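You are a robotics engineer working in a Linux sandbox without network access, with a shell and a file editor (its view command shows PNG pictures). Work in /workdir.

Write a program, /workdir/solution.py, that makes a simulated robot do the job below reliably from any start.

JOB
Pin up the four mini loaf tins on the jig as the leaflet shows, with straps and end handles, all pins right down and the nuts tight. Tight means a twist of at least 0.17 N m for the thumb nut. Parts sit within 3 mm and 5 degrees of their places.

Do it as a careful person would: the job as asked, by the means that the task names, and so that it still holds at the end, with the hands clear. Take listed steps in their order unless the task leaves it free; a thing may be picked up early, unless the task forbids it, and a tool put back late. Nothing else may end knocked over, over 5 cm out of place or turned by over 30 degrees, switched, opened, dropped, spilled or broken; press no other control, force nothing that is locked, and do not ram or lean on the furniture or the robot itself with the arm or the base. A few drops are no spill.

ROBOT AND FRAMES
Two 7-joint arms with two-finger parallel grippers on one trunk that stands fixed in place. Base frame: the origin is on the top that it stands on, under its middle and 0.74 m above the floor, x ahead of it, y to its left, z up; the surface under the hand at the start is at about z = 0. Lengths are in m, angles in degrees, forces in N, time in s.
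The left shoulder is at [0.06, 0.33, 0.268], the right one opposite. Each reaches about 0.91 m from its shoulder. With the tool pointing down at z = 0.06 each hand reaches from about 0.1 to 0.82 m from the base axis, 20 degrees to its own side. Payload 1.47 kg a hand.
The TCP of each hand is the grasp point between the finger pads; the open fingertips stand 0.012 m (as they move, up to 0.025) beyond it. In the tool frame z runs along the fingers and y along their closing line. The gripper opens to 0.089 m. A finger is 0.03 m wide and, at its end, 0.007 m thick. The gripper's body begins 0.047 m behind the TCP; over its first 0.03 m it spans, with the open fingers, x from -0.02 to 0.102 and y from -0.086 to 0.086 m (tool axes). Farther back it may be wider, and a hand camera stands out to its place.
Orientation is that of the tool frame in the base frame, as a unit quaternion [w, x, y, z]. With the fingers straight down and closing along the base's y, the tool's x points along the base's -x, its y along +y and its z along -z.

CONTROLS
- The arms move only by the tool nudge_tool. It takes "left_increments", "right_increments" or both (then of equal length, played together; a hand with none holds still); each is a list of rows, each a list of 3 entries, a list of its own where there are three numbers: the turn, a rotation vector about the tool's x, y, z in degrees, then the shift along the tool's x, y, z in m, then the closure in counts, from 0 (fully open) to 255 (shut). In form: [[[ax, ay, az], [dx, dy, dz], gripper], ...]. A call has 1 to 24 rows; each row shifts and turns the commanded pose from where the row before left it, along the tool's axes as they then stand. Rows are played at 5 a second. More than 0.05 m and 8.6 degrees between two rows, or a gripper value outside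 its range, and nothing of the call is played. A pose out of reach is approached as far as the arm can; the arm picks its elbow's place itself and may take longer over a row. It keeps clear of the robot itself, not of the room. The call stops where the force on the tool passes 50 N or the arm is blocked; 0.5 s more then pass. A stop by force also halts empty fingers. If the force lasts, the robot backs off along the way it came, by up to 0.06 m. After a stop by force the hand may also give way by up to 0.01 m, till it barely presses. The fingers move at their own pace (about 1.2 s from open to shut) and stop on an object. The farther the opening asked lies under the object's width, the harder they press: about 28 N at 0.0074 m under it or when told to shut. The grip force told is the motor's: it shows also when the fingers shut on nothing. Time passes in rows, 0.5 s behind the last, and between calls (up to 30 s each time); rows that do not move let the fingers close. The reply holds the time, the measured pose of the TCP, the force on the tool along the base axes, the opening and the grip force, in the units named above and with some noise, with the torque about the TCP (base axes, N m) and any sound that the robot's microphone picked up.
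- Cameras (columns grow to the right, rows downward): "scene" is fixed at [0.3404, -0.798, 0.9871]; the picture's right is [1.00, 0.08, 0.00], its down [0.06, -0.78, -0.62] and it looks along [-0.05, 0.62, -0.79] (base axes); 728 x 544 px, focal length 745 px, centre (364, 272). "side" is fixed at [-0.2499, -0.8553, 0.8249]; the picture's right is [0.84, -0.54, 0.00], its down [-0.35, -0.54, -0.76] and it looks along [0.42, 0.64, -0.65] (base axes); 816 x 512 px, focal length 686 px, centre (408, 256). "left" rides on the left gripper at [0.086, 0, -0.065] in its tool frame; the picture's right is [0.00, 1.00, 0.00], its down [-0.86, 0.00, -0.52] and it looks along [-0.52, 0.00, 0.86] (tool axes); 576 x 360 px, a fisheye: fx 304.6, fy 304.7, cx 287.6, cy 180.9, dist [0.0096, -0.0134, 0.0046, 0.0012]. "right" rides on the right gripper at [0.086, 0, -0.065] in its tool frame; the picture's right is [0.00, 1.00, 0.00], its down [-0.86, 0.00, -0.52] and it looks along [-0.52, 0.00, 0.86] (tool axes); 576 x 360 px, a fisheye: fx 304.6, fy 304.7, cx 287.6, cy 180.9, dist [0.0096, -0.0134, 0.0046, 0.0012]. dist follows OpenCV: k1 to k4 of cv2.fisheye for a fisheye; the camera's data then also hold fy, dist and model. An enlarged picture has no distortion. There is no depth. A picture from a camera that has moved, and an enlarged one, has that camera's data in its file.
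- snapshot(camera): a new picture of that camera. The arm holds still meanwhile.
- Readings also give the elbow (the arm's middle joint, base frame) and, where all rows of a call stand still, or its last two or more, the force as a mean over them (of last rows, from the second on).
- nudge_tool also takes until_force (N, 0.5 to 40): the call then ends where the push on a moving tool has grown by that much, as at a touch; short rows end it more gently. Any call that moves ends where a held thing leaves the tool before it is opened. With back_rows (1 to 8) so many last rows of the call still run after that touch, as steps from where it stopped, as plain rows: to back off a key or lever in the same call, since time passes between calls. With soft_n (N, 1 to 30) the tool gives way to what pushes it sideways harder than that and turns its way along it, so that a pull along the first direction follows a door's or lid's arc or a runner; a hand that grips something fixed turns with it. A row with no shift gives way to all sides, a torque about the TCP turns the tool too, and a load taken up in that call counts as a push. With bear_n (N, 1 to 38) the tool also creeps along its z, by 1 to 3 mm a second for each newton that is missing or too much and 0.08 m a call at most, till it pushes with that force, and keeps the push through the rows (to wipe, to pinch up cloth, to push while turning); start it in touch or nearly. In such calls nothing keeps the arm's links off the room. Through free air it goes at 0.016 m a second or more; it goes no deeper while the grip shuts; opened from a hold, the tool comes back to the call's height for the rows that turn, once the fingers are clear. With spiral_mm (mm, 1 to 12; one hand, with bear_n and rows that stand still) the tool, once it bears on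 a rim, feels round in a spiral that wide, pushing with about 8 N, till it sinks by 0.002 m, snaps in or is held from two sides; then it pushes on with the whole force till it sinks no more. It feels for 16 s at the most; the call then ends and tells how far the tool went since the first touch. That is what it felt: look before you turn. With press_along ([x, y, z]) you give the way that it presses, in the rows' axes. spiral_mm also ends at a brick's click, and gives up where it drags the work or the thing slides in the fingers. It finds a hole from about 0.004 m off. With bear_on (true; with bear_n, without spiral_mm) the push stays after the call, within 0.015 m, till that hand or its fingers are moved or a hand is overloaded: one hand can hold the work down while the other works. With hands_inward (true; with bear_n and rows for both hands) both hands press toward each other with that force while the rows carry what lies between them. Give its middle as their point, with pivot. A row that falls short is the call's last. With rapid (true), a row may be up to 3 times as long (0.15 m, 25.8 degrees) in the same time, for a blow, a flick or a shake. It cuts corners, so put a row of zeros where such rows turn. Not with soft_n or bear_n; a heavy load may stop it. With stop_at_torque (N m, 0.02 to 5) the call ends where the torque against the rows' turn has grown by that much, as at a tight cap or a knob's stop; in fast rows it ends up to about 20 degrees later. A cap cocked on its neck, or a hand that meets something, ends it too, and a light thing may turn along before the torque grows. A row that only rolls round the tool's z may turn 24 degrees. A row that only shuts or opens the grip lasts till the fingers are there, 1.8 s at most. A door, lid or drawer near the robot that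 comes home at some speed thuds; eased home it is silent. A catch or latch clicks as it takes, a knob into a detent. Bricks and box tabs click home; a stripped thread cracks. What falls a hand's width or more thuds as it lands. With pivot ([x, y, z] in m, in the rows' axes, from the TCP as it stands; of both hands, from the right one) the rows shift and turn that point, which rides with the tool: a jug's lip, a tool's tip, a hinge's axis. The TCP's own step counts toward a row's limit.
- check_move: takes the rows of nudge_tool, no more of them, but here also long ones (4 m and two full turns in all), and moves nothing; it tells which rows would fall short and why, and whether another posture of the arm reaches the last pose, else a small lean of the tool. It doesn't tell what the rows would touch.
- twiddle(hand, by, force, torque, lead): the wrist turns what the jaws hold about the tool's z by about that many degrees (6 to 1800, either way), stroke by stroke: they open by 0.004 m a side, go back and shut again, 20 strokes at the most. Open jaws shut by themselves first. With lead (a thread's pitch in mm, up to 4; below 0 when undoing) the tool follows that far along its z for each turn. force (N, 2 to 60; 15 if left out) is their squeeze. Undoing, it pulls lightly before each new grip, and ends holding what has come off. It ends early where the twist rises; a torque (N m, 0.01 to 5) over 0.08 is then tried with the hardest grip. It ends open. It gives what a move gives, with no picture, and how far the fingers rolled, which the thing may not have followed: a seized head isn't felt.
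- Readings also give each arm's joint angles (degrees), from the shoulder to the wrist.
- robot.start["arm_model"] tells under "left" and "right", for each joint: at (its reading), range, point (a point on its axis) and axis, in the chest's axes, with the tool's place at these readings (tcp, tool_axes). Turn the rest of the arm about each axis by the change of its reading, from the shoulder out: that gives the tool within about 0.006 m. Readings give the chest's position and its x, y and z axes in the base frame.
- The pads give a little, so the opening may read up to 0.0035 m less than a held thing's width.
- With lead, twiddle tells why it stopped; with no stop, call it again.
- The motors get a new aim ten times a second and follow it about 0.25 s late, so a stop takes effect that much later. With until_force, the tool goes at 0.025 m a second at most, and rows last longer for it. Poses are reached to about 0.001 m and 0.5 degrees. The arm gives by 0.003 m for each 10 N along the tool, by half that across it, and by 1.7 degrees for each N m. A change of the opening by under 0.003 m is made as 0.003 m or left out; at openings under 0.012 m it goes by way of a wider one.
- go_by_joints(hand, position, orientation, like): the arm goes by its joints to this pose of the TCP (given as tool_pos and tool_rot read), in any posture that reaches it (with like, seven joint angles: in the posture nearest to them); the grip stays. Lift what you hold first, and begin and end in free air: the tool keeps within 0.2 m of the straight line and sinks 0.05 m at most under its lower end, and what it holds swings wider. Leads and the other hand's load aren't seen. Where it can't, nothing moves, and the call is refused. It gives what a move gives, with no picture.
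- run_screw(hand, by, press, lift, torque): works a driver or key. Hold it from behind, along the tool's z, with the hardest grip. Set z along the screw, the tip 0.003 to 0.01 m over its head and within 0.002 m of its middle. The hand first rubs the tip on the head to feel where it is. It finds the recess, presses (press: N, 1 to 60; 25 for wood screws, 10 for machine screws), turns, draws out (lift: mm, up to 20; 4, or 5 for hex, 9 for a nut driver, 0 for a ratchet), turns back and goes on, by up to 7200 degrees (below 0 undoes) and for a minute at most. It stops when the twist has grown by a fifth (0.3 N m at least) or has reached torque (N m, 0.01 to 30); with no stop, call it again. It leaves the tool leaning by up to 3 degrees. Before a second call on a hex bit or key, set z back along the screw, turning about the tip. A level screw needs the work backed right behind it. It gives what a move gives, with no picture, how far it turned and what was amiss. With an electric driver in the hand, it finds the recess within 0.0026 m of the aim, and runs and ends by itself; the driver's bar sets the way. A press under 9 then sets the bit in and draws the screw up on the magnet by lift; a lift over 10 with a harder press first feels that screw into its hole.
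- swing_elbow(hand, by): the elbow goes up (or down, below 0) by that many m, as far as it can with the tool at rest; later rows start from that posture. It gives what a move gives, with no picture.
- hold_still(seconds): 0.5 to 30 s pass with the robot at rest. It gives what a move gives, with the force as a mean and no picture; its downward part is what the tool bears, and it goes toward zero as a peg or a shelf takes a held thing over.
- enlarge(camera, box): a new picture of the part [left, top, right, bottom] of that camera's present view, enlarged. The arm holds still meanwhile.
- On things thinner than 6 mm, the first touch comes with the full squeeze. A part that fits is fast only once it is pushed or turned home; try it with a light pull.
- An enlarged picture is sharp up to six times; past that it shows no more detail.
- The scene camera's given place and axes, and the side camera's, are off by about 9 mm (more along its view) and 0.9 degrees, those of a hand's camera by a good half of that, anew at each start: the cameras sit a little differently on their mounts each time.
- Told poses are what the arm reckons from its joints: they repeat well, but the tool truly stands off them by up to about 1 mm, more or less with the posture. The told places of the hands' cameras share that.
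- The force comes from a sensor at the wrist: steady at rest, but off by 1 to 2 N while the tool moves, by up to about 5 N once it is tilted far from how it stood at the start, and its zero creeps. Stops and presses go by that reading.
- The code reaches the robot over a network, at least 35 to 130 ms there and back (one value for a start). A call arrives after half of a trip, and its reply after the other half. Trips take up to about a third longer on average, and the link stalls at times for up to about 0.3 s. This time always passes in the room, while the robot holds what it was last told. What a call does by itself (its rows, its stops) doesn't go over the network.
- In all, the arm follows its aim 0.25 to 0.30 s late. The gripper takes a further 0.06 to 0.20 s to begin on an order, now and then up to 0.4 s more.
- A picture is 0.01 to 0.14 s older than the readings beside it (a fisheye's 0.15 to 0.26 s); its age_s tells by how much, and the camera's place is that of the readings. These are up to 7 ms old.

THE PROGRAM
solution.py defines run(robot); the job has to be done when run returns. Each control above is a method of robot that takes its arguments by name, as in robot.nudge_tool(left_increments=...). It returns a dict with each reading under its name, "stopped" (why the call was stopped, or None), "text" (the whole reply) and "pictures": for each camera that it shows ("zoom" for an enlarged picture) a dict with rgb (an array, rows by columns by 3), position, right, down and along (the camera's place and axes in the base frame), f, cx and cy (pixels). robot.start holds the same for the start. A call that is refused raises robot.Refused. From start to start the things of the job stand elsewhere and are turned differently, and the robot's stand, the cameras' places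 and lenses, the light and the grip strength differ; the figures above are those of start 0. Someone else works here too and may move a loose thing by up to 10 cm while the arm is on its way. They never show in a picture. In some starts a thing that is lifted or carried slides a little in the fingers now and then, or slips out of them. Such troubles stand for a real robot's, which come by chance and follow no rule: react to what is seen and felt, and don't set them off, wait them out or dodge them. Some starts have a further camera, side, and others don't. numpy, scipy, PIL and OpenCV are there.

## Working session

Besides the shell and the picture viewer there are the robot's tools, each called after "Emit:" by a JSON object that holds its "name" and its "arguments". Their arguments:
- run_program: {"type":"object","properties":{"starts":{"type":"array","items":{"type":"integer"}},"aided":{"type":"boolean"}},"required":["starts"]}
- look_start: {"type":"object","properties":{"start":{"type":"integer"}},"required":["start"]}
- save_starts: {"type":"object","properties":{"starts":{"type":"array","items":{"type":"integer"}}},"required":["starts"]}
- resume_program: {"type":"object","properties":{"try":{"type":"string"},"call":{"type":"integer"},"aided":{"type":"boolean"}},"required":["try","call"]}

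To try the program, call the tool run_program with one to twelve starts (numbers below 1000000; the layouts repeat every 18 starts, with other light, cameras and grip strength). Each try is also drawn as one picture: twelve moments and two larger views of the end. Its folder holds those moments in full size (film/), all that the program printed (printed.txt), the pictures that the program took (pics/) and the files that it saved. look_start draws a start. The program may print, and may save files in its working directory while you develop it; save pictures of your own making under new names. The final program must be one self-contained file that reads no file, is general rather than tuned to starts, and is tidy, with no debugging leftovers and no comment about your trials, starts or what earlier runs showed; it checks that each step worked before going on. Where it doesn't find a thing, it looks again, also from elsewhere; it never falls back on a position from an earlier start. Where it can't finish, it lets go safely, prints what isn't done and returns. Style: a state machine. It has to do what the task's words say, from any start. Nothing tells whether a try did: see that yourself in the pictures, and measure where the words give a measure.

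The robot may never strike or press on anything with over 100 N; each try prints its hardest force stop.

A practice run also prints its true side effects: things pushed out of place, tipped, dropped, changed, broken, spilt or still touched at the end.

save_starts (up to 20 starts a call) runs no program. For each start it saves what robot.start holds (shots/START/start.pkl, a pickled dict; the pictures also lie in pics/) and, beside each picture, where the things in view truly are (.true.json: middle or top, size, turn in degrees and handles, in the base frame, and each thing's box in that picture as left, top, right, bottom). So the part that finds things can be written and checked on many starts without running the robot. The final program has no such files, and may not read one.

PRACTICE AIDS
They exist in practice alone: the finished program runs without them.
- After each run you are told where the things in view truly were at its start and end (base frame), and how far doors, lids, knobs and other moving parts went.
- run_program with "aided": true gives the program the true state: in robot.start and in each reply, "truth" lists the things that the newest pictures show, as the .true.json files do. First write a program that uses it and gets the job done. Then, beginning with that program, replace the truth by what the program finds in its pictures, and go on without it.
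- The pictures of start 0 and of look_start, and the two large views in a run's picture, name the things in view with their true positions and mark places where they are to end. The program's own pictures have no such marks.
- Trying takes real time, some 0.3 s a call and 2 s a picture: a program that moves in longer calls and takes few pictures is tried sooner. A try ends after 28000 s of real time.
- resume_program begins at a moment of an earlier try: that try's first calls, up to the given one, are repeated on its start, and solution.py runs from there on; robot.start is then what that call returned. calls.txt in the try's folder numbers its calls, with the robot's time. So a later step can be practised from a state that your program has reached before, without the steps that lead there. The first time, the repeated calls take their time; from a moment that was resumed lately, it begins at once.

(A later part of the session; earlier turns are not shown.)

```bash
cd /workdir; cat src/55_bench.py src/57_plans.py
```

```text
# ---------------------------------------------------------------------------
# Keeping clear of the room
# ---------------------------------------------------------------------------

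SIDE_WALL = 0.546   # from the jig's middle, along it
FEET = np.array([(0.06, 0.33, 0.06), (0, 0, 0.035), (0.06, -0.33, 0.06)])   # x, y, radius in the base frame
# Low things round the jig as (least x, most x, least y, most y, top): its foot,
# the pins' block, the nuts' tray with its pegs, and the straps' rack.
FIXTURES = np.array([(-0.069, 0.069, -0.2, 0.2, 0.012), (-0.122, 0.041, -0.317, -0.238, 0.025),
                     (-0.122, 0.041, -0.372, -0.317, 0.004),
                     *((x - 0.003, x + 0.003, -0.359, -0.353, 0.012) for x in (-0.105, -0.062, -0.019, 0.024)),
                     (0.102, 0.182, -0.108, -0.092, 0.0142), (0.102, 0.182, 0.092, 0.108, 0.0142),
                     (0.137, 0.147, -0.1, 0.1, 0.008)])
WORK = (-0.055, 0.055, -0.195, 0.195)
# What a part may come to lie on, and the height of its top.
SUPPORTS = np.array([(-1, 1, -1, 1, 0.0), *FIXTURES[:3], (0.102, 0.182, -0.19, 0.19, 0.0155),
                     (*WORK, 0.016), (*WORK, 0.06)])


def beside(boxes, x, y):
    """Level distances from points to boxes; below zero inside them."""
    boxes = np.atleast_2d(boxes)[:, :, None]
    return np.max([boxes[:, 0] - x, x - boxes[:, 1], boxes[:, 2] - y, y - boxes[:, 3]], 0)


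def off(boxes, x, y, z):
    """Distances from points to boxes that stand on the bench; below zero inside them."""
    apart = np.array([beside(boxes, x, y), z - np.atleast_2d(boxes)[:, 4:]])
    return np.hypot(*np.maximum(apart, 0)) + np.minimum(apart.max(0), 0)


def surroundings(x, y, z):
    """Distances from points to the leaflet behind the straps, the bowls beside it and the two walls."""
    return [np.max([0.865 * (0.191 + 0.58 * z - x), abs(y) - 0.215, z - 0.265], 0),
            np.max([0.26 - x, z - 0.06], 0), 0.385 - x, SIDE_WALL - y]


def from_feet(points):
    """Level distances from points in the base frame to the columns of the robot."""
    return (np.linalg.norm(np.atleast_2d(points)[:, None, :2] - FEET[:, :2], axis=-1) - FEET[:, 2]).min(1)


def as_balls(points, radius=0.0):
    return np.c_[points, np.full(len(points), radius)]


def hand_balls(tool, opening):
    """Balls (x, y, z, radius) round the camera, the gripper's body and the wrist."""
    side = 0.027 + opening / 2
    balls = np.array([(0.086, 0, -0.065, 0.024), (0.05, 0, -0.1, 0.025), (-0.04, 0, -0.125, 0.036),
                      *((x, y, -0.066, 0.016) for x in (-0.009, 0.009) for y in (-side, side)),
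                      (0, 0, -0.11, 0.05), (0, 0, -0.2, 0.055), (0, 0, -0.3, 0.07)])
    return np.c_[apply(tool, balls[:, :3]), balls[:, 3]]


def finger_balls(tool, opening):
    points = [(x, side * (opening / 2 + 0.0035), fingertip_reach(opening) - back)
              for x in (-0.011, 0, 0.011) for side in (-1, 1) for back in (0.004, 0.016, 0.028)]
    return as_balls(apply(tool, points), 0.004)


class Bench:
    """What is known of the work place: the jig's pose, its filled seats and the loose parts."""

    levels = np.unique(SUPPORTS[:, 4])

    def __init__(self):
        self.jig = None
        self.filled = []
        self.loose = {kind: [] for kind, _ in STEPS}

    def local(self, points):
        return apply(inverse(self.jig), points).T

    def on_jig(self, point):
        return beside(WORK, *self.local(point)[:2]).item() < 0

    def in_range(self, point):
        """Whether a point lies before the leaflet and the bowls, and not on the robot."""
        x, y, _ = self.local(point)
        return (-0.34 < x < (0.2 if abs(y) < 0.21 else 0.3) and -0.6 < y < SIDE_WALL
                and from_feet(point).item() > 0.002)

    def seated(self, kind):
        return [self.jig @ seat for other, seat in self.filled if other is kind]

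    def level_of(self, height):
        return self.levels[abs(self.levels - height).argmin()]

    def bears(self, points, level):
        """Whether there is something of this height under any of the points."""
        x, y, _ = self.local(points)
        free = (beside(FIXTURES[FIXTURES[:, 4] > level + 0.002], x, y) > -0.002).all(0)
        return (free & (beside(SUPPORTS[SUPPORTS[:, 4] == level], x, y) < 0.003)).any()

    def holds_up(self, kind, place, within):
        """Whether a part can rest in a pose: on something and, if need be, against something."""
        footing, hull = kind.footing(place), apply(place, kind.hull)
        if isinstance(kind, Flat):      # it may lie on its like
            return footing > -within
        if not any(self.bears(hull, level) for level in self.levels if abs(level - footing) < within):
            return False
        fixture, work = (off(boxes[boxes[:, 4] > footing + 0.006], *self.local(hull)).min(initial=1)
                         for boxes in (FIXTURES, SUPPORTS[-1:]))
        return fixture > -within and (min(fixture, work) < within or not kind.needs_prop(place))

    def clearance(self, balls):
        """Least distance between balls and the jig, the bench and what stands round it."""
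        x, y, z = self.local(balls[:, :3])
        return (np.min([off((*WORK, 0.08), x, y, z)[0], z, *surroundings(x, y, z)], 0) - balls[:, 3]).min()

    def elbow_room(self, balls, part, level):
        """Least distance between balls and all that stands higher than a level:
        the robot's feet too, and the loose parts but for one."""
        x, y, z = self.local(balls[:, :3])
        boxes = FIXTURES[FIXTURES[:, 4] > level + 0.002]
        if not self.on_jig(part[:3, 3]):
            boxes = np.vstack([boxes, (*WORK, 0.08)])
        distances = [*off(boxes, x, y, z), *surroundings(x, y, z), np.maximum(from_feet(balls), z - 0.16)]
        distances += [kind.distance(apply(inverse(place), balls[:, :3]))
                      for kind, places in self.loose.items() for place in places if place is not part]
        return (np.min(distances, 0) - balls[:, 3]).min()

    def note(self, kind, places):
        """Takes in new sightings of loose parts, in place of older ones."""
        for place in places:
            self.forget(kind, place)
            self.loose[kind].append(place)

    def forget(self, kind, place):
        self.loose[kind] = [other for other in self.loose[kind] if not kind.overlap(other, place)]

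    def route(self, hand, start, goal, opening):
        """Stops from one pose to another, as low as the things on the bench allow."""
        for height in (0.16, 0.21, 0.28):
            ends = [at_height(end, max(end[2, 3], height)) for end in (start, goal)]
            way = hand.path(ends[1:], 0.04, 15, ends[0])
            if self.clearance(np.vstack([hand_balls(tool, opening) for tool in way])) > 0.008:
                break
        return [*ends, goal]

    def lane(self, kind, side, y, goal):
        """Points (x, y, height) along one side of the jig and in to a goal that is
        given from the jig, as low as they can be; the way begins at `y`."""
        goal_x, goal_y, _ = goal[:3, 3]
        x = side * max(0.095 + abs(apply(goal, kind.hull)[:, 0] - goal_x).max(), 0.117)
        entry = np.sign(y) * np.clip(abs(y), 0.21 + np.hypot(*kind.half), 0.3) if abs(y) > 0.2 else y
        strays = [other.highest(place) + 0.008 for other, places in self.loose.items() for place in places
                  if beside((x, x, entry, goal_y) if entry < goal_y else (x, x, goal_y, entry),
                            *self.local(place[:3, 3])[:2]).item() < kind.half[0] + other.half[1] + 0.01]
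        skim = max([0.025 if side > 0 else 0.02] + strays)
        last = kind.lowest(goal) + kind.depth + 0.008 if self.on_jig(apply(self.jig, goal[:3, 3])) else self.cruise(kind)
        for other, seat in self.filled:
            if isinstance(other, Round) and abs(seat[1, 3] - goal_y) < 0.01 and (seat[0, 3] - goal_x) * side > 0.01:
                last = max(last, other.highest(seat) + 0.008)
        down = [(x, entry + 0.06 * np.sign(goal_y - entry), skim), (x, goal_y, skim)] * bool(abs(goal_y - entry) > 0.08)
        return [(x, entry, self.cruise(kind)), *(down or [(x, goal_y, self.cruise(kind))]),
                (x, goal_y, last), (goal_x, goal_y, last)]

    def cruise(self, kind):
        return max([kind.cruise] + [kind.highest(place) + 0.008 for place in self.loose[kind]])

    def carrying_routes(self, hand, kind, start, goal, held):
        """Ways to bring a held part over a goal, the safest first: low, and beside
        the jig rather than over it, so that a part which slips comes to no harm."""
        end = inverse(self.jig) @ goal
        x, y, _ = self.local((start @ held)[:3, 3])
        goal_x, goal_y, _ = end[:3, 3]
        high = max(0.095, kind.lowest(end) + kind.depth + 0.019)
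        plans = [(0, [(goal_x, goal_y, self.cruise(kind))]),
                 *((1 - side * (goal_x + 0.2 * x), self.lane(kind, side, y, end)) for side in (-1, 1)),
                 *((2 + height, [(x, y, height), (goal_x, goal_y, height)]) for height in (high, 0.14))]
        routes = []
        for cost, plan in plans:
            stops = [self.jig @ shifted(end, px - goal_x, py - goal_y, pz - kind.lowest(end)) @ inverse(held)
                     for px, py, pz in plan]
            if plan[0][2] >= high:
                stops[0] = shifted(start, z=plan[0][2] - kind.lowest(start @ held))
            loads = [apply(tool @ held, kind.hull) for tool in [start] + hand.path(stops, 0.02, 10, start)]
            feet = [from_feet(load).min() for load in loads]
            outside = loads[1:1 + len(hand.path(stops[:max(len(stops) - 1, 1)], 0.02, 10, start))]
            if (min(feet) > min(0.015, feet[0] - 0.002)
                    and (plan[0][2] >= high or self.clearance(as_balls(np.vstack(outside))) > 0.007)):
                routes.append((cost + 8 * np.maximum(0.1 - np.array(feet), 0).mean(),
                               stops + [shifted(goal, z=kind.depth + 0.008) @ inverse(held)]))
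        return [stops for _, stops in sorted(routes, key=lambda entry: entry[0])]

    def passable(self, hand, stops, opening):
        """Whether hand and arm get through the stops without touching the room."""
        tools = hand.path(stops, 0.06, 15)
        postures = hand.arm.follow(hand.read("joint angles"), tools)
        for track, margin in (([hand_balls(tool, opening) for tool in tools], 0.003),
                              ([hand.arm.balls(angles) for angles in postures], 0.012)):
            room = [self.clearance(balls) for balls in track]
            if min(room) < min(margin, room[0] - 0.002):
                return False
        return hand.reaches(stops)


def strain(hand, tool):
    """A cost that grows as a pose nears the limits of the arm or the robot's own feet."""
    wrist = tool @ pose(WRIST)
    radius = hand.radius(wrist)
    balls = np.vstack([hand_balls(tool, 0.03)[:8], as_balls(apply(tool, [(0, 0, FINGERTIP)]), 0.015)])
    near = (from_feet(balls) - balls[:, 3]).min()
    inward = -tool[:2, 2] @ (wrist[:2, 3] - hand.shoulder) / radius
    return (25 * max(0.25 - radius, 0) + 300 * max(0.185 - radius, 0) + 25 * max(radius - 0.66, 0)
            + 20 * max(0.06 - near, 0) + 100 * max(0.025 - near, 0)
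            + 6 * max(inward - 0.35, 0) + (hand.twist(tool) / 180) ** 4)


def viewpoints(hand, target, distance):
    """Tool poses whose camera looks at a target, as (cost, pose), the handiest first."""
    found = []
    for turn in range(-135, 136, 45):
        for tilt in (0, 15):
            axes = fingers_down((0, 0, 0), hand.heading(flat(*target)) + turn, tilt)
            tool = pose(target - apply(axes @ CAMERA_MOUNT, (0, -0.1 * distance, distance))) @ axes
            cramped = 10 * max(0.33 - hand.radius(tool @ pose(WRIST)), 0)
            found.append((strain(hand, tool) + cramped + abs(turn) / 400 - tilt / 100, tool))
    return sorted(found, key=lambda entry: entry[0])


# ---------------------------------------------------------------------------
# Choosing how to move a part
# ---------------------------------------------------------------------------

# Open places on the bench, from the jig, where a part may be laid by.
LAY_BYS = [(0, 0.29), (0.11, 0.29), (-0.1, 0.29), (0, 0.39), (0.11, 0.39)]
MOST_COST = 9


@dataclass(eq=False)
class Errand:
    """One way to move a part."""
    cost: float
    hand: Hand
    part: np.ndarray
    grip: np.ndarray        # the tool's pose in the part's frame
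    goals: list             # where it may go, the handiest first

    @property
    def pick(self):
        return self.part @ self.grip


class Planner:
    """Rates the ways to bring the loose parts of one kind to one seat."""

    def __init__(self, bench, hands, kind, seat):
        self.bench, self.hands, self.kind, self.seat = bench, hands, kind, seat
        self.misses = []    # hands and tool poses that have been tried in vain

    def awkwardness(self, hand, tools, opening, part):
        """The cost of working at a part with the tool in these poses."""
        body = np.vstack([hand_balls(tool, opening) for tool in tools])
        fingers = np.vstack([finger_balls(tool, opening) for tool in tools])
        room = min(self.bench.clearance(body),
                   self.bench.elbow_room(np.vstack([body, fingers]), part, self.kind.footing(part)))
        if room < 0.001:
            return np.inf
        eye, middle = apply(tools[0], CAMERA_MOUNT[:3, 3] - (0, 0, self.kind.hover)), self.kind.centre(part)
        sight = as_balls(middle + np.linspace(0.1, 0.6, 8)[:, None] * (eye - middle))
        hidden = self.bench.elbow_room(sight, part, self.kind.footing(part)) < 0.003
        return (strain(hand, tools[0]) + 100 * max(0.012 - room, 0) + 2 * hidden
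                + 4 * self.repeats(hand, tools[0]))

    def repeats(self, hand, tool):
        """How often a hand has tried much the same pose in vain."""
        return sum(other is hand and gap(miss, tool) < 0.012 and np.trace(miss[:3, :3].T @ tool[:3, :3]) > 2.96
                   for other, miss in self.misses)

    def picks(self, hand, part, source):
        """(cost, pose of the part, grip) for each way to take a part that is now at `source`."""
        for effort, frame, grip in self.kind.grips(part):
            cost = effort + self.awkwardness(hand, [frame @ grip], self.kind.opening, source)
            if cost < MOST_COST:
                yield cost, frame, grip

    def errands(self, hand, part, goals, source):
        """The ways to bring a part to one of the goals, which are (cost, pose) pairs."""
        kind = self.kind
        goals = [(cost, goal @ flat(0, 0, 0, spin)) for cost, goal in goals
                 for spin in range(0, 360, kind.period if goal[2, 2] > 0.95 else 180)]
        for cost, frame, grip in self.picks(hand, part, source):
            ends, twist = [], hand.twist(frame @ grip)
            for extra, goal in goals:
                put = goal @ grip
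                swung = kind is STRAP and abs(wrap(yaw_of(goal) - yaw_of(part))) > 90
                if (put[2, 2] < 0 and lean_of(put) < (46 if kind is PIN else 31) and not swung
                        and self.bench.clearance(hand_balls(put, kind.opening)) > 0.004):
                    ends.append((extra + strain(hand, put) + abs(hand.twist(put) - twist) / 400
                                 + lean_of(put) / 60 + max(lean_of(put) - 30, 0) / 10, goal))
            if ends:
                ends.sort(key=lambda end: end[0])
                yield Errand(cost + ends[0][0], hand, frame, grip, [goal for _, goal in ends[:3]])

    def onward(self, part, source):
        """The ways to the seat from a pose."""
        return [errand for hand in self.hands
                for errand in self.errands(hand, part, [(0, hand.jig @ self.seat)], source)]

    def to_seat(self):
        """Errands straight to the seat: what lies in the way on the jig goes first, then the nearest."""
        errands = []
        for part in self.bench.loose[self.kind]:
            for errand in self.onward(part, part):
                errand.cost += 4 * gap(part, self.bench.jig @ self.seat) - 3 * self.bench.on_jig(part[:3, 3])
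                errands.append(errand)
        return errands

    def to_lay_by(self):
        """Errands that lay a part by in the open, so that it can be taken afresh.
        One that stands on its head is leant over until it topples."""
        kind, bench, errands = self.kind, self.bench, []
        lying = 0 if isinstance(kind, Flat) else kind.lying
        for part in bench.loose[kind]:
            rated = []
            for (x, y), yaw in product(LAY_BYS, range(0, 360, 30)):
                place, release = (bench.jig @ flat(x, y, 0, yaw) @ kind.on_table(lean)
                                  for lean in (lying, 110 if part[2, 2] < -0.95 else lying))
                if bench.elbow_room(as_balls(apply(place, kind.hull)), part, 0) > 0.025:
                    rated += [(errand, release) for errand in best_of(self.onward(place, part))[:1]]
            rated.sort(key=lambda entry: entry[0].cost)
            goals = list(islice(((errand.cost - rated[0][0].cost, release) for errand, release in rated[:30]
                                 if self.way_in(errand, kind.opening)), 8))
            errands += [errand for hand in self.hands for errand in self.errands(hand, part, goals, part)]
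        return errands

    def slides(self, part):
        """The best level shifts that bring a part to where it can be taken, as (cost, shift)."""
        kind, bench = self.kind, self.bench
        hull, level, rated = apply(part, kind.hull), kind.footing(part), []
        least = min(bench.elbow_room(as_balls(hull), part, level), 0.003) - 0.002
        for angle in range(0, 360, 15):
            options = []
            for length in (0.005, 0.012, 0.025, 0.05, 0.08, 0.11):
                way = apply(flat(0, 0, 0, yaw_of(bench.jig) + angle), (length, 0, 0))
                track = np.vstack([hull + share * way for share in np.linspace(0, 1, 12)])
                goal = shifted(part, *way)
                if (bench.elbow_room(as_balls(track), part, level) < least
                        or not bench.in_range(goal[:3, 3]) or not bench.bears(hull + way, bench.level_of(level))):
                    break
                costs = [cost for hand in self.hands for cost, _, _ in self.picks(hand, goal, part)]
                options += [(min(costs) + 8 * length, way)] if costs else []
            rated += sorted(options, key=lambda entry: entry[0])[:1]
        return sorted(rated, key=lambda entry: entry[0])[:5]

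    def drags(self):
        """Errands that slide a part under the shut fingertips: by its middle or,
        if it is flat, by its leading end."""
        kind = self.kind
        for part in self.bench.loose[kind]:
            middle = np.array([*kind.centre(part)[:2], kind.highest(part)])
            for extra, way in self.slides(part):
                ahead = way / np.linalg.norm(way)
                spots = [(0, middle - 0.4 * kind.half[1] * ahead)]
                if isinstance(kind, Flat):
                    along = ahead @ part[:3, 0]
                    spots.append((2.5 - 2 * abs(along), middle + 0.7 * np.sign(along) * kind.half[0] * part[:3, 0]))
                for (effort, top), hand, facing, tilt in product(spots, self.hands, range(0, 360, 30), (0, 20, -20, 40)):
                    tool = fingers_down(top, facing, tilt) @ pose((0.014 * np.sign(tilt), 0, -FINGERTIP))
                    track = [shifted(tool, *share * way[:2], 0.003) for share in (0, 0.3, 0.6, 1)]
                    cost = (extra + effort + self.awkwardness(hand, track, 0, part)) / 2 + abs(tilt) / 60
                    yield Errand(cost, hand, part, inverse(part) @ tool, [shifted(part, *way)])

    def way_in(self, errand, opening):
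        """Stops to where the fingers point at an errand's part, if the arm gets on to it."""
        hand = errand.hand
        stops = self.bench.route(hand, hand.aim, errand.pick @ pose((0, 0, -self.kind.hover)), opening)
        return stops if self.bench.passable(hand, stops + [errand.pick], opening) else None


def best_of(errands):
    return sorted((errand for errand in errands if errand.cost < MOST_COST), key=lambda errand: errand.cost)
```

```bash
cd /workdir; cat src/60_job.py; cat w/devtail.py
```

```text
# ---------------------------------------------------------------------------
# The job, as a state machine: each state is a method that returns the next.
# ---------------------------------------------------------------------------

# Calibration views: turn from the arm's heading, tilt, height, place along the jig.
CALIBRATION_VIEWS = [(130, 0, 0.14, 0), (45, 0, 0.13, 0.08), (-45, 0, 0.14, -0.08),
                     (-130, 0, 0.13, 0), (-90, 25, 0.16, 0.06), (-30, 0, 0.19, -0.05)]
# Where a part that misses its hole is tried next: along and across the fingers.
PROBES = [(0.0025, 0), (-0.0025, 0), (0, 0.002), (0, -0.002), (0.005, 0), (-0.005, 0)]
# Places on the bench, from the jig, that a search looks at.
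LOOKOUTS = [(0.03, 0.32), (-0.16, 0.2), (-0.15, 0.42), (0.14, 0.42), (0.14, 0), (-0.14, -0.03),
            (-0.04, -0.3), (0.15, -0.3), (-0.18, -0.24), (0.03, -0.46)]
MOST_SETBACKS = 24      # for one part
MOST_RETRIES = 2        # with one grip, or with a part that has been set in


class Job:
    def __init__(self, robot):
        self.robot = robot
        self.hands = [Hand(robot, side) for side in ("left", "right")]
        self.hand = None
        self.bench = Bench()
        self.spills = {kind: [] for kind, _ in STEPS}   # where parts went astray
        self.setbacks, self.lookouts, self.retries = [], [], 0
        self.kind = self.planner = self.errand = None
        self.goal = None        # where the part in hand goes
        self.held = None        # its pose in the tool's frame
        self.to_seat = False    # whether the goal is its seat
        self.set_in = False     # whether it has been let go there
        self.tight = False

    def run(self):
        state = self.find_jig
        while state:
            try:
                state = state()
            except (Setback, self.robot.Refused) as trouble:
                self.setbacks.append(str(trouble))
                state = self.recover if len(self.setbacks) < MOST_SETBACKS else self.give_up

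    # -- getting about -------------------------------------------------------

    def park(self, hand):
        """Takes a hand up and out of the other's way."""
        if hand.side == "left":
            goal = fingers_down((*(hand.shoulder + (0.32, -0.03)), 0.6), 0)
        else:
            goal = fingers_down((*(hand.shoulder + (0.25, -0.24)), 0.42), -45)
        hand.raise_elbow()
        hand.move(at_height(hand.aim, max(hand.aim[2, 3], 0.16)), goal)

    def use(self, hand):
        if hand is not self.hand:
            self.hand = self.hands[1 - self.hands.index(hand)]
            self.park(self.hand)
            self.hand = hand
        if hand.jig is not None:
            self.bench.jig = hand.jig
        hand.raise_elbow()

    def able_hands(self):
        return [hand for hand in self.hands if hand.jig is not None]

    def travel(self, goal):
        """Goes to a pose over the top of things, if there is a way."""
        hand, opening = self.hand, self.hand.read("width")
        stops = self.bench.route(hand, hand.aim, goal, opening)
        if not self.bench.passable(hand, stops, opening):
            return False
        hand.move(*stops, settle=2)
        return True

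    def look_at(self, target, distance, skip=0):
        """A wide picture of a place on the bench, or None if no hand gets there."""
        choices = {hand: viewpoints(hand, target, distance) for hand in self.able_hands()}
        for hand in sorted(choices, key=lambda h: choices[h][0][0] + 0.5 * (h is not self.hand)):
            self.use(hand)
            for _, tool in choices[hand][skip:skip + 8]:
                if self.bench.clearance(hand_balls(tool, OPEN)) > 0.02 and self.travel(tool):
                    hand.open_to(OPEN)
                    return hand.snapshot()
        return None

    def closer(self, place, reach):
        """An enlarged picture of a part and its surroundings."""
        points = apply(place, self.kind.hull)
        return self.hand.look(np.vstack([points + (x, y, 0) for x in (-reach, reach) for y in (-reach, reach)]))

    def back_off(self):
        """Draws a hand that is low away from whatever it is at."""
        hand = self.hand
        hand.adopt()
        if hand.aim[2, 3] < 0.15:
            outward = (hand.aim[:2, 3] - hand.shoulder) / hand.radius(hand.aim)
            ways = [-0.04 * hand.aim[:3, 2], (0, 0, 0.04), (*0.02 * outward, 0.04)]
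            way = next((way for way in ways if hand.reaches([shifted(hand.aim, *way)])), ways[1])
            hand.move(shifted(hand.aim, *way), step=0.015)

    # -- states: getting ready -----------------------------------------------

    def find_jig(self):
        self.use(self.hands[0])
        hand = self.hand
        start = min(self.robot.start["left_tool_pos"][1], 0.45)
        views = [(start, 0), (start - 0.15, -30), (start, 40), (start - 0.3, 0)]
        for y, facing in np.roll(views, -len(self.setbacks), 0):
            hand.move(fingers_down((0.4, y, 0.36), facing, 12), settle=1)
            jig, match = spot_jig(hand.snapshot())
            if match > 0.5:
                self.bench.jig = jig
                return self.calibrate
        raise Setback("the jig was not found")

    def calibrate(self):
        """Each hand that works at the jig learns its camera's mount from the formers' holes."""
        for hand in self.hands:
            if hand.jig is None and hand.radius(self.bench.jig) < 0.55:
                self.use(hand)
                self.calibrate_hand(hand)
        if not self.able_hands():
            raise Setback("the jig is out of reach")
        return self.next_step

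    def calibrate_hand(self, hand):
        jig, shots, misfit = self.bench.jig, [], None
        way_round = 1 if hand.twist_now() > 0 else -1
        for turn, tilt, height, y in CALIBRATION_VIEWS:
            axes = fingers_down((0, 0, 0), hand.heading(jig) + way_round * turn, tilt)
            if self.travel(pose(apply(jig, (0, y, FORMER_TOP)) - apply(axes, (0, 0, height - FORMER_TOP))) @ axes):
                view = hand.look(apply(jig, FORMER_HOLES), 30)
                sightings = sight_former_holes(view, jig, (0.03, 0.016, 0.008)[min(len(shots), 2)])
                if len(sightings) >= 3:
                    shots.append((view, sightings))
                    hand.mount, jig, misfit = solve_mount(shots, jig)
        if len(shots) < 4 or misfit > 0.001:
            hand.mount = CAMERA_MOUNT
            raise Setback(f"the {hand.side} camera did not make out the formers' holes")
        hand.jig = self.bench.jig = jig

    # -- states: fetching a part ---------------------------------------------

    def next_step(self):
        if len(self.bench.filled) == len(STEPS):
            return self.retreat
        self.kind, seat = STEPS[len(self.bench.filled)]
        self.planner = Planner(self.bench, self.able_hands(), self.kind, seat)
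        self.setbacks, self.set_in = [], False
        self.begin_search()
        return self.approach if self.bench.loose[self.kind] else self.search

    def begin_search(self):
        spills = self.spills[self.kind][::-1]
        middle = spills[0] if spills else self.kind.supply
        others = sorted(LOOKOUTS, key=lambda place: np.linalg.norm(np.subtract(place, middle)))
        self.lookouts = [(place, skip) for skip in (0, 4) for place in spills[:3] + others]

    def lose(self, place):
        """Notes that a part has gone astray near a pose."""
        self.bench.forget(self.kind, place)
        self.spills[self.kind].append(self.bench.local(place[:3, 3])[:2])
        self.held, self.set_in = None, False
        self.begin_search()

    def search(self):
        """Looks from one place after another until a part is seen."""
        kind = self.kind
        if not self.lookouts:
            self.setbacks.append(f"no {kind.name} was found that can be taken")
            return self.give_up
        place, skip = self.lookouts.pop(0)
        if skip and not self.spills[kind]:
            self.spills[kind].append(kind.supply)
        view = self.look_at(apply(self.bench.jig, (*place, 0.02)), 0.34 if isinstance(kind, Flat) else 0.23, skip)
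        if view is None:
            return self.search
        self.bench.note(kind, spot(view, kind, self.bench, self.closer if self.spills[kind] else None))
        return self.approach if self.bench.loose[kind] else self.search

    def lifted(self, errand):
        """The tool's pose with an errand's part raised to where it is carried."""
        return shifted(errand.pick, z=max(self.kind.cruise - self.kind.lowest(errand.part), 0.015))

    def try_out(self, errands, opening):
        """Takes a hand to the start of one errand after another, the handiest first."""
        planner = self.planner
        waiting = {errand: planner.repeats(errand.hand, errand.pick) for errand in best_of(errands)}
        most = len(planner.misses) + 40
        self.hand.raise_elbow()
        while waiting and len(planner.misses) < most:
            errand = min(waiting, key=lambda other: other.cost + 0.7 * (other.hand is not self.hand))
            hand = errand.hand
            if waiting.pop(errand) == planner.repeats(hand, errand.pick):
                if hand is not self.hand:
                    self.use(hand)
                planner.misses.append((hand, errand.pick))
                if way_in := planner.way_in(errand, opening):
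                    self.errand = errand
                    hand.closure = hand.counts(opening)
                    hand.move(*way_in, settle=2)
                    yield errand

    def approach(self):
        """Points the fingers at a part that can be taken to the seat, or else to a lay-by."""
        kind, bench = self.kind, self.bench
        for self.to_seat, plan in ((True, self.planner.to_seat), (False, self.planner.to_lay_by)):
            for errand in self.try_out(plan(), kind.opening):
                hand, lift = errand.hand, self.lifted(errand)
                for self.goal in errand.goals:
                    if any(bench.passable(hand, [errand.pick, lift, *route, self.goal @ errand.grip], kind.opening)
                           for route in bench.carrying_routes(hand, kind, lift, self.goal, inverse(errand.grip))):
                        return self.examine
        return self.drag

    def look_again(self):
        """Measures the errand's part anew; returns whether it was much as expected."""
        kind, bench, errand = self.kind, self.bench, self.errand
        view, astray = self.closer(errand.part, 0.01), bool(self.spills[kind])
        starts = [errand.part]
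        if astray:
            starts += resting_poses(view, kind, kind.centre(errand.part), yaw_of(errand.part), bench, True)
        found, score = pin_down(view, kind, starts, 0.01, bench if astray else None)
        if score < 0.58:
            self.lose(errand.part)
            raise Setback(f"the {kind.name} was no longer where it had been seen")
        bench.forget(kind, errand.part)
        bench.note(kind, [found])
        spin = bearing(errand.part[:3, 1] @ found[:3, :3]) - 90
        if isinstance(kind, Flat) or abs(found[2, 2]) < 0.95:
            spin = 180 * round(spin / 180) * (kind.period < 360)
        found = found @ flat(0, 0, 0, spin)
        change = inverse(errand.part) @ found
        if np.linalg.norm(turn_of(change)) > 12:
            raise Setback(f"the {kind.name} lay otherwise than it had seemed")
        errand.part = found
        return np.linalg.norm(change[:3, 3]) < 0.005 and np.linalg.norm(turn_of(change)) < 4

    def examine(self):
        """A last look at the part, which may have been moved."""
        for _ in range(3):
            if self.look_again():
                break
            self.hand.move(self.errand.pick @ pose((0, 0, -self.kind.hover)), settle=2)
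        self.hand.move(self.errand.pick @ pose((0, 0, -0.6 * self.kind.hover)))
        return self.grasp

    def grasp(self):
        kind, hand, errand = self.kind, self.hand, self.errand
        if hand.feel(errand.pick, 5, 0.003 if self.spills[kind] else 0.005) > 0.0045:
            self.lose(errand.part)
            raise Setback(f"the fingers met something on the way to the {kind.name}")
        hand.shut()
        if not hand.holds(kind.width):
            self.lose(errand.part)
            raise Setback(f"the fingers did not close on the {kind.name}")
        self.planner.misses.pop()
        self.bench.forget(kind, errand.part)
        held = inverse(hand.measured()) @ errand.part
        self.held, self.retries = shifted(held, y=-apply(held, kind.pinched)[1]), 0
        hand.move(self.lifted(errand), step=0.012)
        return self.carry

    def drag(self):
        """Slides a part that the fingers cannot get round to where they can."""
        kind, bench = self.kind, self.bench
        for errand in self.try_out(list(self.planner.drags()), 0.004):
            hand, way = errand.hand, (errand.goals[0] - errand.part)[:3, 3]
            overshoot = 1 + 0.005 / np.linalg.norm(way)     # the part lags behind the fingers
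            if bench.passable(hand, [errand.pick, shifted(errand.pick, *way * overshoot)], 0.004):
                self.look_again()
                hand.move(shifted(errand.pick, z=0.015))
                hand.feel(shifted(errand.pick, z=-0.006), 3, 0.002)
                bench.forget(kind, errand.part)
                self.lose(shifted(errand.part, *way))
                hand.bear(5, 5, hand.path([shifted(hand.aim, *way * overshoot)], 0.006, 8))
                hand.move(shifted(hand.aim, z=0.03), step=0.01)
                raise Setback(f"the {kind.name} lay where it could not be gripped")
        bench.loose[kind] = []
        return self.search

    # -- states: setting it in -----------------------------------------------

    def tool_for(self, goal, above=0.0):
        return shifted(goal, z=above) @ inverse(self.held)

    def carry(self):
        kind, hand = self.kind, self.hand
        for route in self.bench.carrying_routes(hand, kind, hand.aim, self.goal, self.held):
            if self.bench.passable(hand, route, kind.width):
                hand.move(*route, step=0.03, settle=2)
                return self.align if self.to_seat else self.lay_by
        raise Setback(f"there was no way to carry the {kind.name}")

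    def set_down(self):
        """Lowers the held part until it touches, and lets go."""
        hand, place = self.hand, self.hand.aim @ self.held
        hand.feel(shifted(hand.aim, z=-self.kind.lowest(place) - 0.01), 3, 0.0025)
        self.lose(place)
        hand.open_to(max(self.kind.opening, hand.read("width") + 0.008))

    def lay_by(self):
        self.set_down()
        raise Setback(f"the {self.kind.name} had to be gripped afresh")

    def align(self):
        """Measures the part in the fingers and brings it exactly over its seat."""
        kind, hand = self.kind, self.hand
        for _ in range(3):
            if not hand.holds(kind.width):
                raise Setback(f"the {kind.name} slipped")
< truncated lines 312-333 >
..._balls(home, kind.width)[:, 2].min() - 0.004
        slack = 0.004 + cornered * max(self.goal[2, 3] - fingertips, 0)

        def stuck():
            return hand.measured()[2, 3] - home[2, 3] > slack

        for along, across in [(0, 0)] + PROBES * cornered:
            aim = shifted(home, *apply(flat(0, 0, 0, yaw_of(home)), (along, across, 0)))
            hand.move(*(at_height(end, home[2, 3] + kind.depth + 0.004) for end in (hand.aim, aim)), step=0.01)
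            hand.feel(shifted(aim, z=-0.002), 4, 0.0025)
            if stuck():
                hand.bear(6 if cornered else 8, 10)
            if not stuck():
                break
        if stuck() and not cornered:
            hand.bear(12 if kind is PIN else 8, 2, spiral_mm=3.5)
        if stuck() or not hand.holds(kind.width):
            raise Setback(f"the {kind.name} did not go onto its seat")
        hand.open_to(kind.width + 0.013)
        self.held, self.set_in, self.tight, self.retries = None, True, False, 0
        return self.tighten if kind is NUT else self.check

    def tighten(self):
        """Runs the nut down with the fingers upright over the stud."""
        hand = self.hand
        hand.open_to(NUT.opening)
        height = self.goal[2, 3] + 0.044
        for _ in range(7):
            hand.move(fingers_down((*self.goal[:2, 3], height), yaw_of(hand.aim)), step=0.01)
            self.tight = hand.twiddle(NUT_TORQUE)
            if self.tight:
                return self.check
            height = max(hand.aim[2, 3], self.goal[2, 3] + 0.045 - NUT_TRAVEL)
        raise Setback("the thumb nut did not get tight")

    def check(self):
        """Looks whether a flat part sits in its place; feels whether a pin or a nut is down."""
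        kind, hand = self.kind, self.hand
        hand.move(shifted(hand.aim, z=kind.hover), step=0.02, settle=2)
        if isinstance(kind, Flat):
            found, score = pin_down(self.closer(self.goal, 0.005), kind, [self.goal], 0.005)
            if score < 0.35 or gap(found, self.goal) > 0.003:
                raise Setback(f"the {kind.name} was not seen in its place")
        else:
            proud = self.touch_top(shifted(self.goal, z=kind.top - NUT_TRAVEL * (kind is NUT)))
            if proud < -0.004:
                self.lose(self.goal)
                raise Setback(f"the {kind.name} was not felt in its place")
            if kind is NUT and not self.tight:
                return self.tighten
            if proud > 0.0022:
                self.tight = False
                self.setbacks.append(f"the {kind.name} was not right down")
                if self.retries < MOST_RETRIES:
                    return self.recover
                if kind is NUT or len(self.setbacks) >= MOST_SETBACKS:
                    return self.give_up
                self.bench.loose[kind], self.set_in = [shifted(self.goal, z=proud)], False
                return self.approach
        self.bench.filled.append(STEPS[len(self.bench.filled)])
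        return self.next_step

    def touch_top(self, top):
        """Presses on a seated part with shut fingers; returns how far it stands proud."""
        hand = self.hand
        hand.closure = hand.counts(0.004)
        tool = fingers_down(top[:3, 3] + (0, 0, fingertip_reach(0.004)), yaw_of(hand.aim))
        hand.move(shifted(tool, z=0.025), settle=3)
        hand.move(shifted(tool, z=0.011), step=0.01)
        hand.feel(shifted(tool, z=-0.006), 6 + 6 * self.retries, 0.002)
        proud = hand.measured()[2, 3] - tool[2, 3]
        hand.move(shifted(tool, z=0.02), step=0.01)
        return proud

    # -- states: trouble and the end -----------------------------------------

    def recover(self):
        """Finds out where the part is now, and goes on from there."""
        kind, hand = self.kind, self.hand
        if kind is None:
            self.back_off()
            return self.find_jig
        self.retries += 1
        if self.held is not None:
            hand.shut()
            place = hand.measured() @ self.held
            if not hand.is_empty():
                if self.retries > 2 * MOST_RETRIES:
                    return self.lay_by
                if self.retries > MOST_RETRIES or not hand.holds(kind.width):
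                    self.goal, self.to_seat = self.errand.part, False
                hand.move(shifted(hand.aim, z=0.015), step=0.01)
                return self.carry
            self.lose(place)
            self.set_in, self.tight, self.retries = self.to_seat and gap(place, self.goal) < 0.008, False, 1
        if hand.read("width") < kind.opening - 0.003:
            hand.open_to(kind.opening)
        self.back_off()
        if self.set_in and self.retries > MOST_RETRIES:
            self.lose(self.goal)
        return self.check if self.set_in else self.search

    def give_up(self):
        left = Counter(kind.name for kind, _ in STEPS[len(self.bench.filled):])
        print(f"Stopped because {self.setbacks[-1]}. Not done:",
              ", ".join(f"{count} x {name}" for name, count in left.items()))
        return self.retreat

    def let_go(self):
        if self.held is not None and not self.hand.is_empty():
            self.set_down()

    def retreat(self):
        """Lets go of whatever is held and takes the hand clear."""
        hand = self.hand
        for action in (self.let_go, self.back_off, partial(self.park, hand), partial(hand.open_to, OPEN)):
            try:
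                action()
            except (Setback, self.robot.Refused) as trouble:
                print(f"While getting clear, {trouble}.")
        return None


def run(robot):
    Job(robot).run()

import pickle, time, sys, traceback
np.set_printoptions(precision=4,suppress=True,linewidth=200)
BUDGET=1900; CALLS=1800; STEP_CALLS=300; LOOSE_NUTS=False; DROPS={}; SKIP=False; NOTES=[]; RESUME=None; STOP_AT=99; MARK=[0]; SEED=0
class TooLong(Exception): pass
class LogRobot:
    def __init__(s,r):
        s.r=r; s.start=r.start; s.Refused=r.Refused; s.log=[('start',{},s.strip(r.start),time.time())]; s.t=0; s.truth=[]
    def strip(s,d):
        d=dict(d); d['pictures']={k:{a:(b if a!='rgb' else cv2.imencode('.png',b)[1]) for a,b in p.items()} for k,p in d.get('pictures',{}).items()}; return d
    def __getattr__(s,n):
        def f(**k):
            if time.time()-s.log[0][3]>BUDGET or len(s.log)>CALLS: raise RuntimeError('!!!! out of practice time')
            if len(s.log)-MARK[0]>STEP_CALLS: MARK[0]=len(s.log); raise TooLong()
            try: d=getattr(s.r,n)(**k)
            except s.Refused as e: print('      REFUSED',n,e); raise
            s.log.append((n,k,s.strip(d),time.time())); s.t=d.get('t',s.t)
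            if d.get('pictures'): s.truth=d.get('truth') or []
            side='left' if 'left_increments' in k or k.get('hand')=='left' else 'right'
            extra=[a+':'+str(v) for a,v in d.items() if not any(a.startswith(x) for x in ('left_','right_','chest','text','truth','pictures','stopped')) and a!='t' and 'joints allow' not in a and 'so far' not in a]
            if n in('nudge_tool','twiddle') and (d.get('stopped') or extra or n=='twiddle'):
                print('      #%d'%(len(s.log)-1),n,{a:v for a,v in k.items() if 'incr' not in a and a!='press_along'},d.get(side+'_tool_pos'),'F',d.get(side+'_wrist_force'),'w',d.get(side+'_width'),str(d.get('stopped')).split(';')[0].replace('the force on the tool changed by as much as was asked','touch').replace('stopped in ','').replace(' hand)',')')[:90],extra or '')
            return d
        return f
    def save(s): pickle.dump(s.log,open('log.pkl','wb')); pickle.dump(NOTES,open('notes.pkl','wb'))
NAMES={'tin':'mini loaf tin','strap':'flat strap','pin':'tack pin','end handle':'end handle','thumb nut':'thumb nut'}
def near_truth(kind,p):
    T=[o for o in ROBOT.truth if o.get('name')==NAMES[kind.name] and 'centre' in o]
    if not T: return ''
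    c=apply(p,{'tin':(0,0,.021),'strap':(0,0,.00125),'pin':(0,0,0),'end handle':(0,.003,.0085)}.get(kind.name,(0,0,0)))
    o=min(T,key=lambda o:np.linalg.norm(o['centre']-c))
    return 'err %s tilt %s'%(np.round((c-o['centre'])*1000,1),o['tilt'])
def desc(kind,p): return '(%.3f %.3f z%.0f l%.0f y%.0f)'%(*apply(inverse(JOB.bench.jig),kind.centre(p))[:2],1000*kind.footing(p),np.degrees(np.arccos(np.clip(p[2,2],-1,1))),yaw_of(p) if abs(p[2,2])>.8 else bearing(-p[:3,2]))
def traced(name,show):
    old=globals()[name]
    def new(*a,**k):
        r=old(*a,**k); print('      #%d'%(len(ROBOT.log)-1),name,show(r,*a)); return r
    globals()[name]=new
def traced_method(cls,name,show):
    old=getattr(cls,name)
    def new(*a,**k):
        r=old(*a,**k); print('      #%d'%(len(ROBOT.log)-1),name,show(r,*a)); return r
    setattr(cls,name,new)
def state(name):
    old=getattr(Job,name)
    def new(self):
        global JOB
        JOB=self; ex=''
        n=len(self.bench.filled)
        if name=='next_step':
            MARK[0]=len(ROBOT.log)
            if n>=STOP_AT: return self.retreat
            pickle.dump({h.side:(h.mount,h.jig) for h in self.hands},open('cal.pkl','wb'))
            if n<len(STEPS): ex='======== %d %s %s'%(n,STEPS[n][0].name,STEPS[n][1][:2,3])
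        if name=='recover' or name=='give_up': ex='!!!!!!!! '+self.setbacks[-1]
        if name=='grasp': g=self.errand.pick; q=self.goal@self.errand.grip; ex='%s part %s facing %.0f lean %.0f cost %.2f -> %s %.0f %.0f %s'%(self.hand.side,desc(self.kind,self.errand.part),yaw_of(g),lean_of(g)*np.sign(g[2,0]),self.errand.cost,'seat' if self.to_seat else 'LAYBY %s'%np.round(self.bench.local(self.goal[:3,3]),2),yaw_of(q),lean_of(q)*np.sign(q[2,0]),near_truth(self.kind,self.errand.part))
        if name=='carry': ex='w %.4f f %.1f'%(self.hand.read('width'),self.hand.read('grip_force'))
        if name=='check': ex=str(self.hand.read('tool_pos'))
        if name not in('examine','insert','align'): print('%6.1f #%d %s %s'%(ROBOT.t,len(ROBOT.log)-1,name,ex))
        sys.stdout.flush()
        try: return old(self)
        except TooLong:
            self.setbacks.append('too many calls for one part'); return self.give_up
    setattr(Job,name,new)
traced('spot',lambda r,v,kind,*a:' '.join(desc(kind,p) for p in r))
traced('in_grip',lambda r,v,kind,e:(NOTES.append((len(ROBOT.log)-1,'in_grip',kind.name,e,r)) or '')+'%.2f d %s %s %s'%(r[1],np.round((inverse(e)@r[0])[:3,3]*1000,1),np.round(turn_of(inverse(e)@r[0]),1),near_truth(kind,r[0])))
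traced('sight_socket',lambda r,v,kind,s:np.round((r-s)[:2,3]*1000,1))
_pd=pin_down
def pin_down(view,kind,starts,reach,loose=None):
    r=_pd(view,kind,starts,reach,loose)
    if sys._getframe(1).f_code.co_name in('look_again','check'):
        NOTES.append((len(ROBOT.log)-1,'look',kind.name,starts,r)); print('      #%d'%(len(ROBOT.log)-1),'look %.2f d %s %s %s'%(r[1],np.round((r[0]-starts[0])[:3,3]*1000,1),desc(kind,r[0]) if loose else '',near_truth(kind,r[0])))
    return r
_drags=Planner.drags; Planner.drags=lambda s:list(_drags(s))
for _m in('to_seat','to_lay_by','drags'): traced_method(Planner,_m,lambda r,*a:'%d errands %s'%(len(r),[(e.hand.side[0],round(float(e.cost),1)) for e in best_of(r)[:3]]))
_passable=Bench.passable
def passable(self,hand,stops,opening):
    n=len(ROBOT.log); r=_passable(self,hand,stops,opening)
    if not r: print('         no way (%s)'%('room' if n==len(ROBOT.log) else 'arm'),sys._getframe(1).f_code.co_name,hand.side[0],np.round(stops[-1][:3,3],2),'f%.0f l%.0f'%(yaw_of(stops[-1]),lean_of(stops[-1])*np.sign(stops[-1][2,0])))
    return r
Bench.passable=passable
traced_method(Job,'touch_top',lambda r,*a:round(r*1000,1))
traced_method(Job,'calibrate_hand',lambda r,s,h:(h.side,h.jig[:3,3],round(yaw_of(h.jig),2)))
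import random as _random
_move=Hand.move; _plan={}
def move(self,*stops,**k):
    caller=sys._getframe(1).f_code.co_name
    if caller=='carry': print('      route',[tuple(np.round([*JOB.bench.local((t@JOB.held)[:3,3])[:2],JOB.kind.lowest(t@JOB.held)],3).tolist()) for t in stops])
    if caller=='carry' and JOB.to_seat and _plan.pop(len(JOB.bench.filled),None):
        poses=self.path(stops,0.03,8.0); n=int(len(poses)*RNG.random()**1.5)
        if n: self.play(poses[:n])
        p=self.measured()@JOB.held
        self.open_to(self.read('width')+0.012); self.shut(); print('      FORCED DROP at',JOB.bench.local(p[:3,3]),'share %.2f'%(n/len(poses)))
        raise Setback('forced drop')
    return _move(self,*stops,**k)
Hand.move=move
_give_up=Job.give_up
def give_up(self):
    if not SKIP or self.kind is None or self.kind in (TIN,STRAP) or self.held is not None or len(self.bench.filled)>=len(STEPS): return _give_up(self)
    print('!!!!!!!! SKIPPED',self.kind.name); self.bench.filled.append(STEPS[len(self.bench.filled)]); self.spills[self.kind]=[]; self.bench.loose[self.kind]=[]
    while len(self.bench.filled)<len(STEPS) and STEPS[len(self.bench.filled)][0] is self.kind and not self.planner.to_seat() and 0: pass
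    try: self.back_off()
    except Setback: return self.retreat
    return self.next_step
_find_jig=Job.find_jig
def find_jig(self):
    if not RESUME: return _find_jig(self)
    for h in self.hands:
        h.mount,h.jig=(None if m is None else np.array(m) for m in RESUME['cal'][h.side])
    self.hand=min(self.hands,key=lambda h:h.aim[2,3]); self.bench.jig=self.hand.jig; self.bench.filled=STEPS[:RESUME['filled']]
    return self.next_step
Job.find_jig=find_jig
_tighten=Job.tighten
def tighten(self):
    if not LOOSE_NUTS: return _tighten(self)
    self.hand.open_to(NUT.opening); self.hand.move(shifted(self.hand.aim,z=0.04),step=0.02)
    print('      proud',self.touch_top(shifted(self.goal,z=NUT.top)))
    self.bench.filled.append(STEPS[len(self.bench.filled)]); return self.next_step
Job.tighten=tighten
Job.give_up=give_up
for _n,_f in list(vars(Job).items()):
    if callable(_f) and _n in STATES: state(_n)
_run=run
def run(robot):
    global ROBOT,RNG
    global RESUME
    if RESUME:
        reading=robot.hold_still(seconds=0.5); pics={h:robot.snapshot(camera=h)['pictures'][h] for h in('left','right')}
        key=min(RESUME,key=lambda k:abs(k-reading['t'])); RESUME=RESUME[key]
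        class R:
            start={**reading,'arm_model':RESUME['arm_model'],'chest position':[0,0,0.268],'pictures':pics}
            def __getattr__(s,n,r=robot): return getattr(r,n)
        robot=R()
    RNG=_random.Random(int(robot.start['pictures']['left']['rgb'].sum())+SEED)
    for kind in (TIN,STRAP,PIN,HANDLE,NUT):
        _plan.update({i:1 for i in RNG.sample([i for i,(k,_) in enumerate(STEPS) if k is kind],DROPS.get(kind.name,0))})
    ROBOT=robot=LogRobot(robot)
    sys.stdout=open('out.txt','w')
    try: _run(robot)
    except Exception: traceback.print_exc(file=sys.stdout)
    finally:
        print('END t',robot.t); robot.save(); sys.stdout.close(); sys.stdout=sys.__stdout__
        L=open('out.txt').read().split('\n'); print('\n'.join([l for l in L if '!!!!' in l or 'Stopped' in l or 'Error' in l or 'END' in l][-8:]))
```

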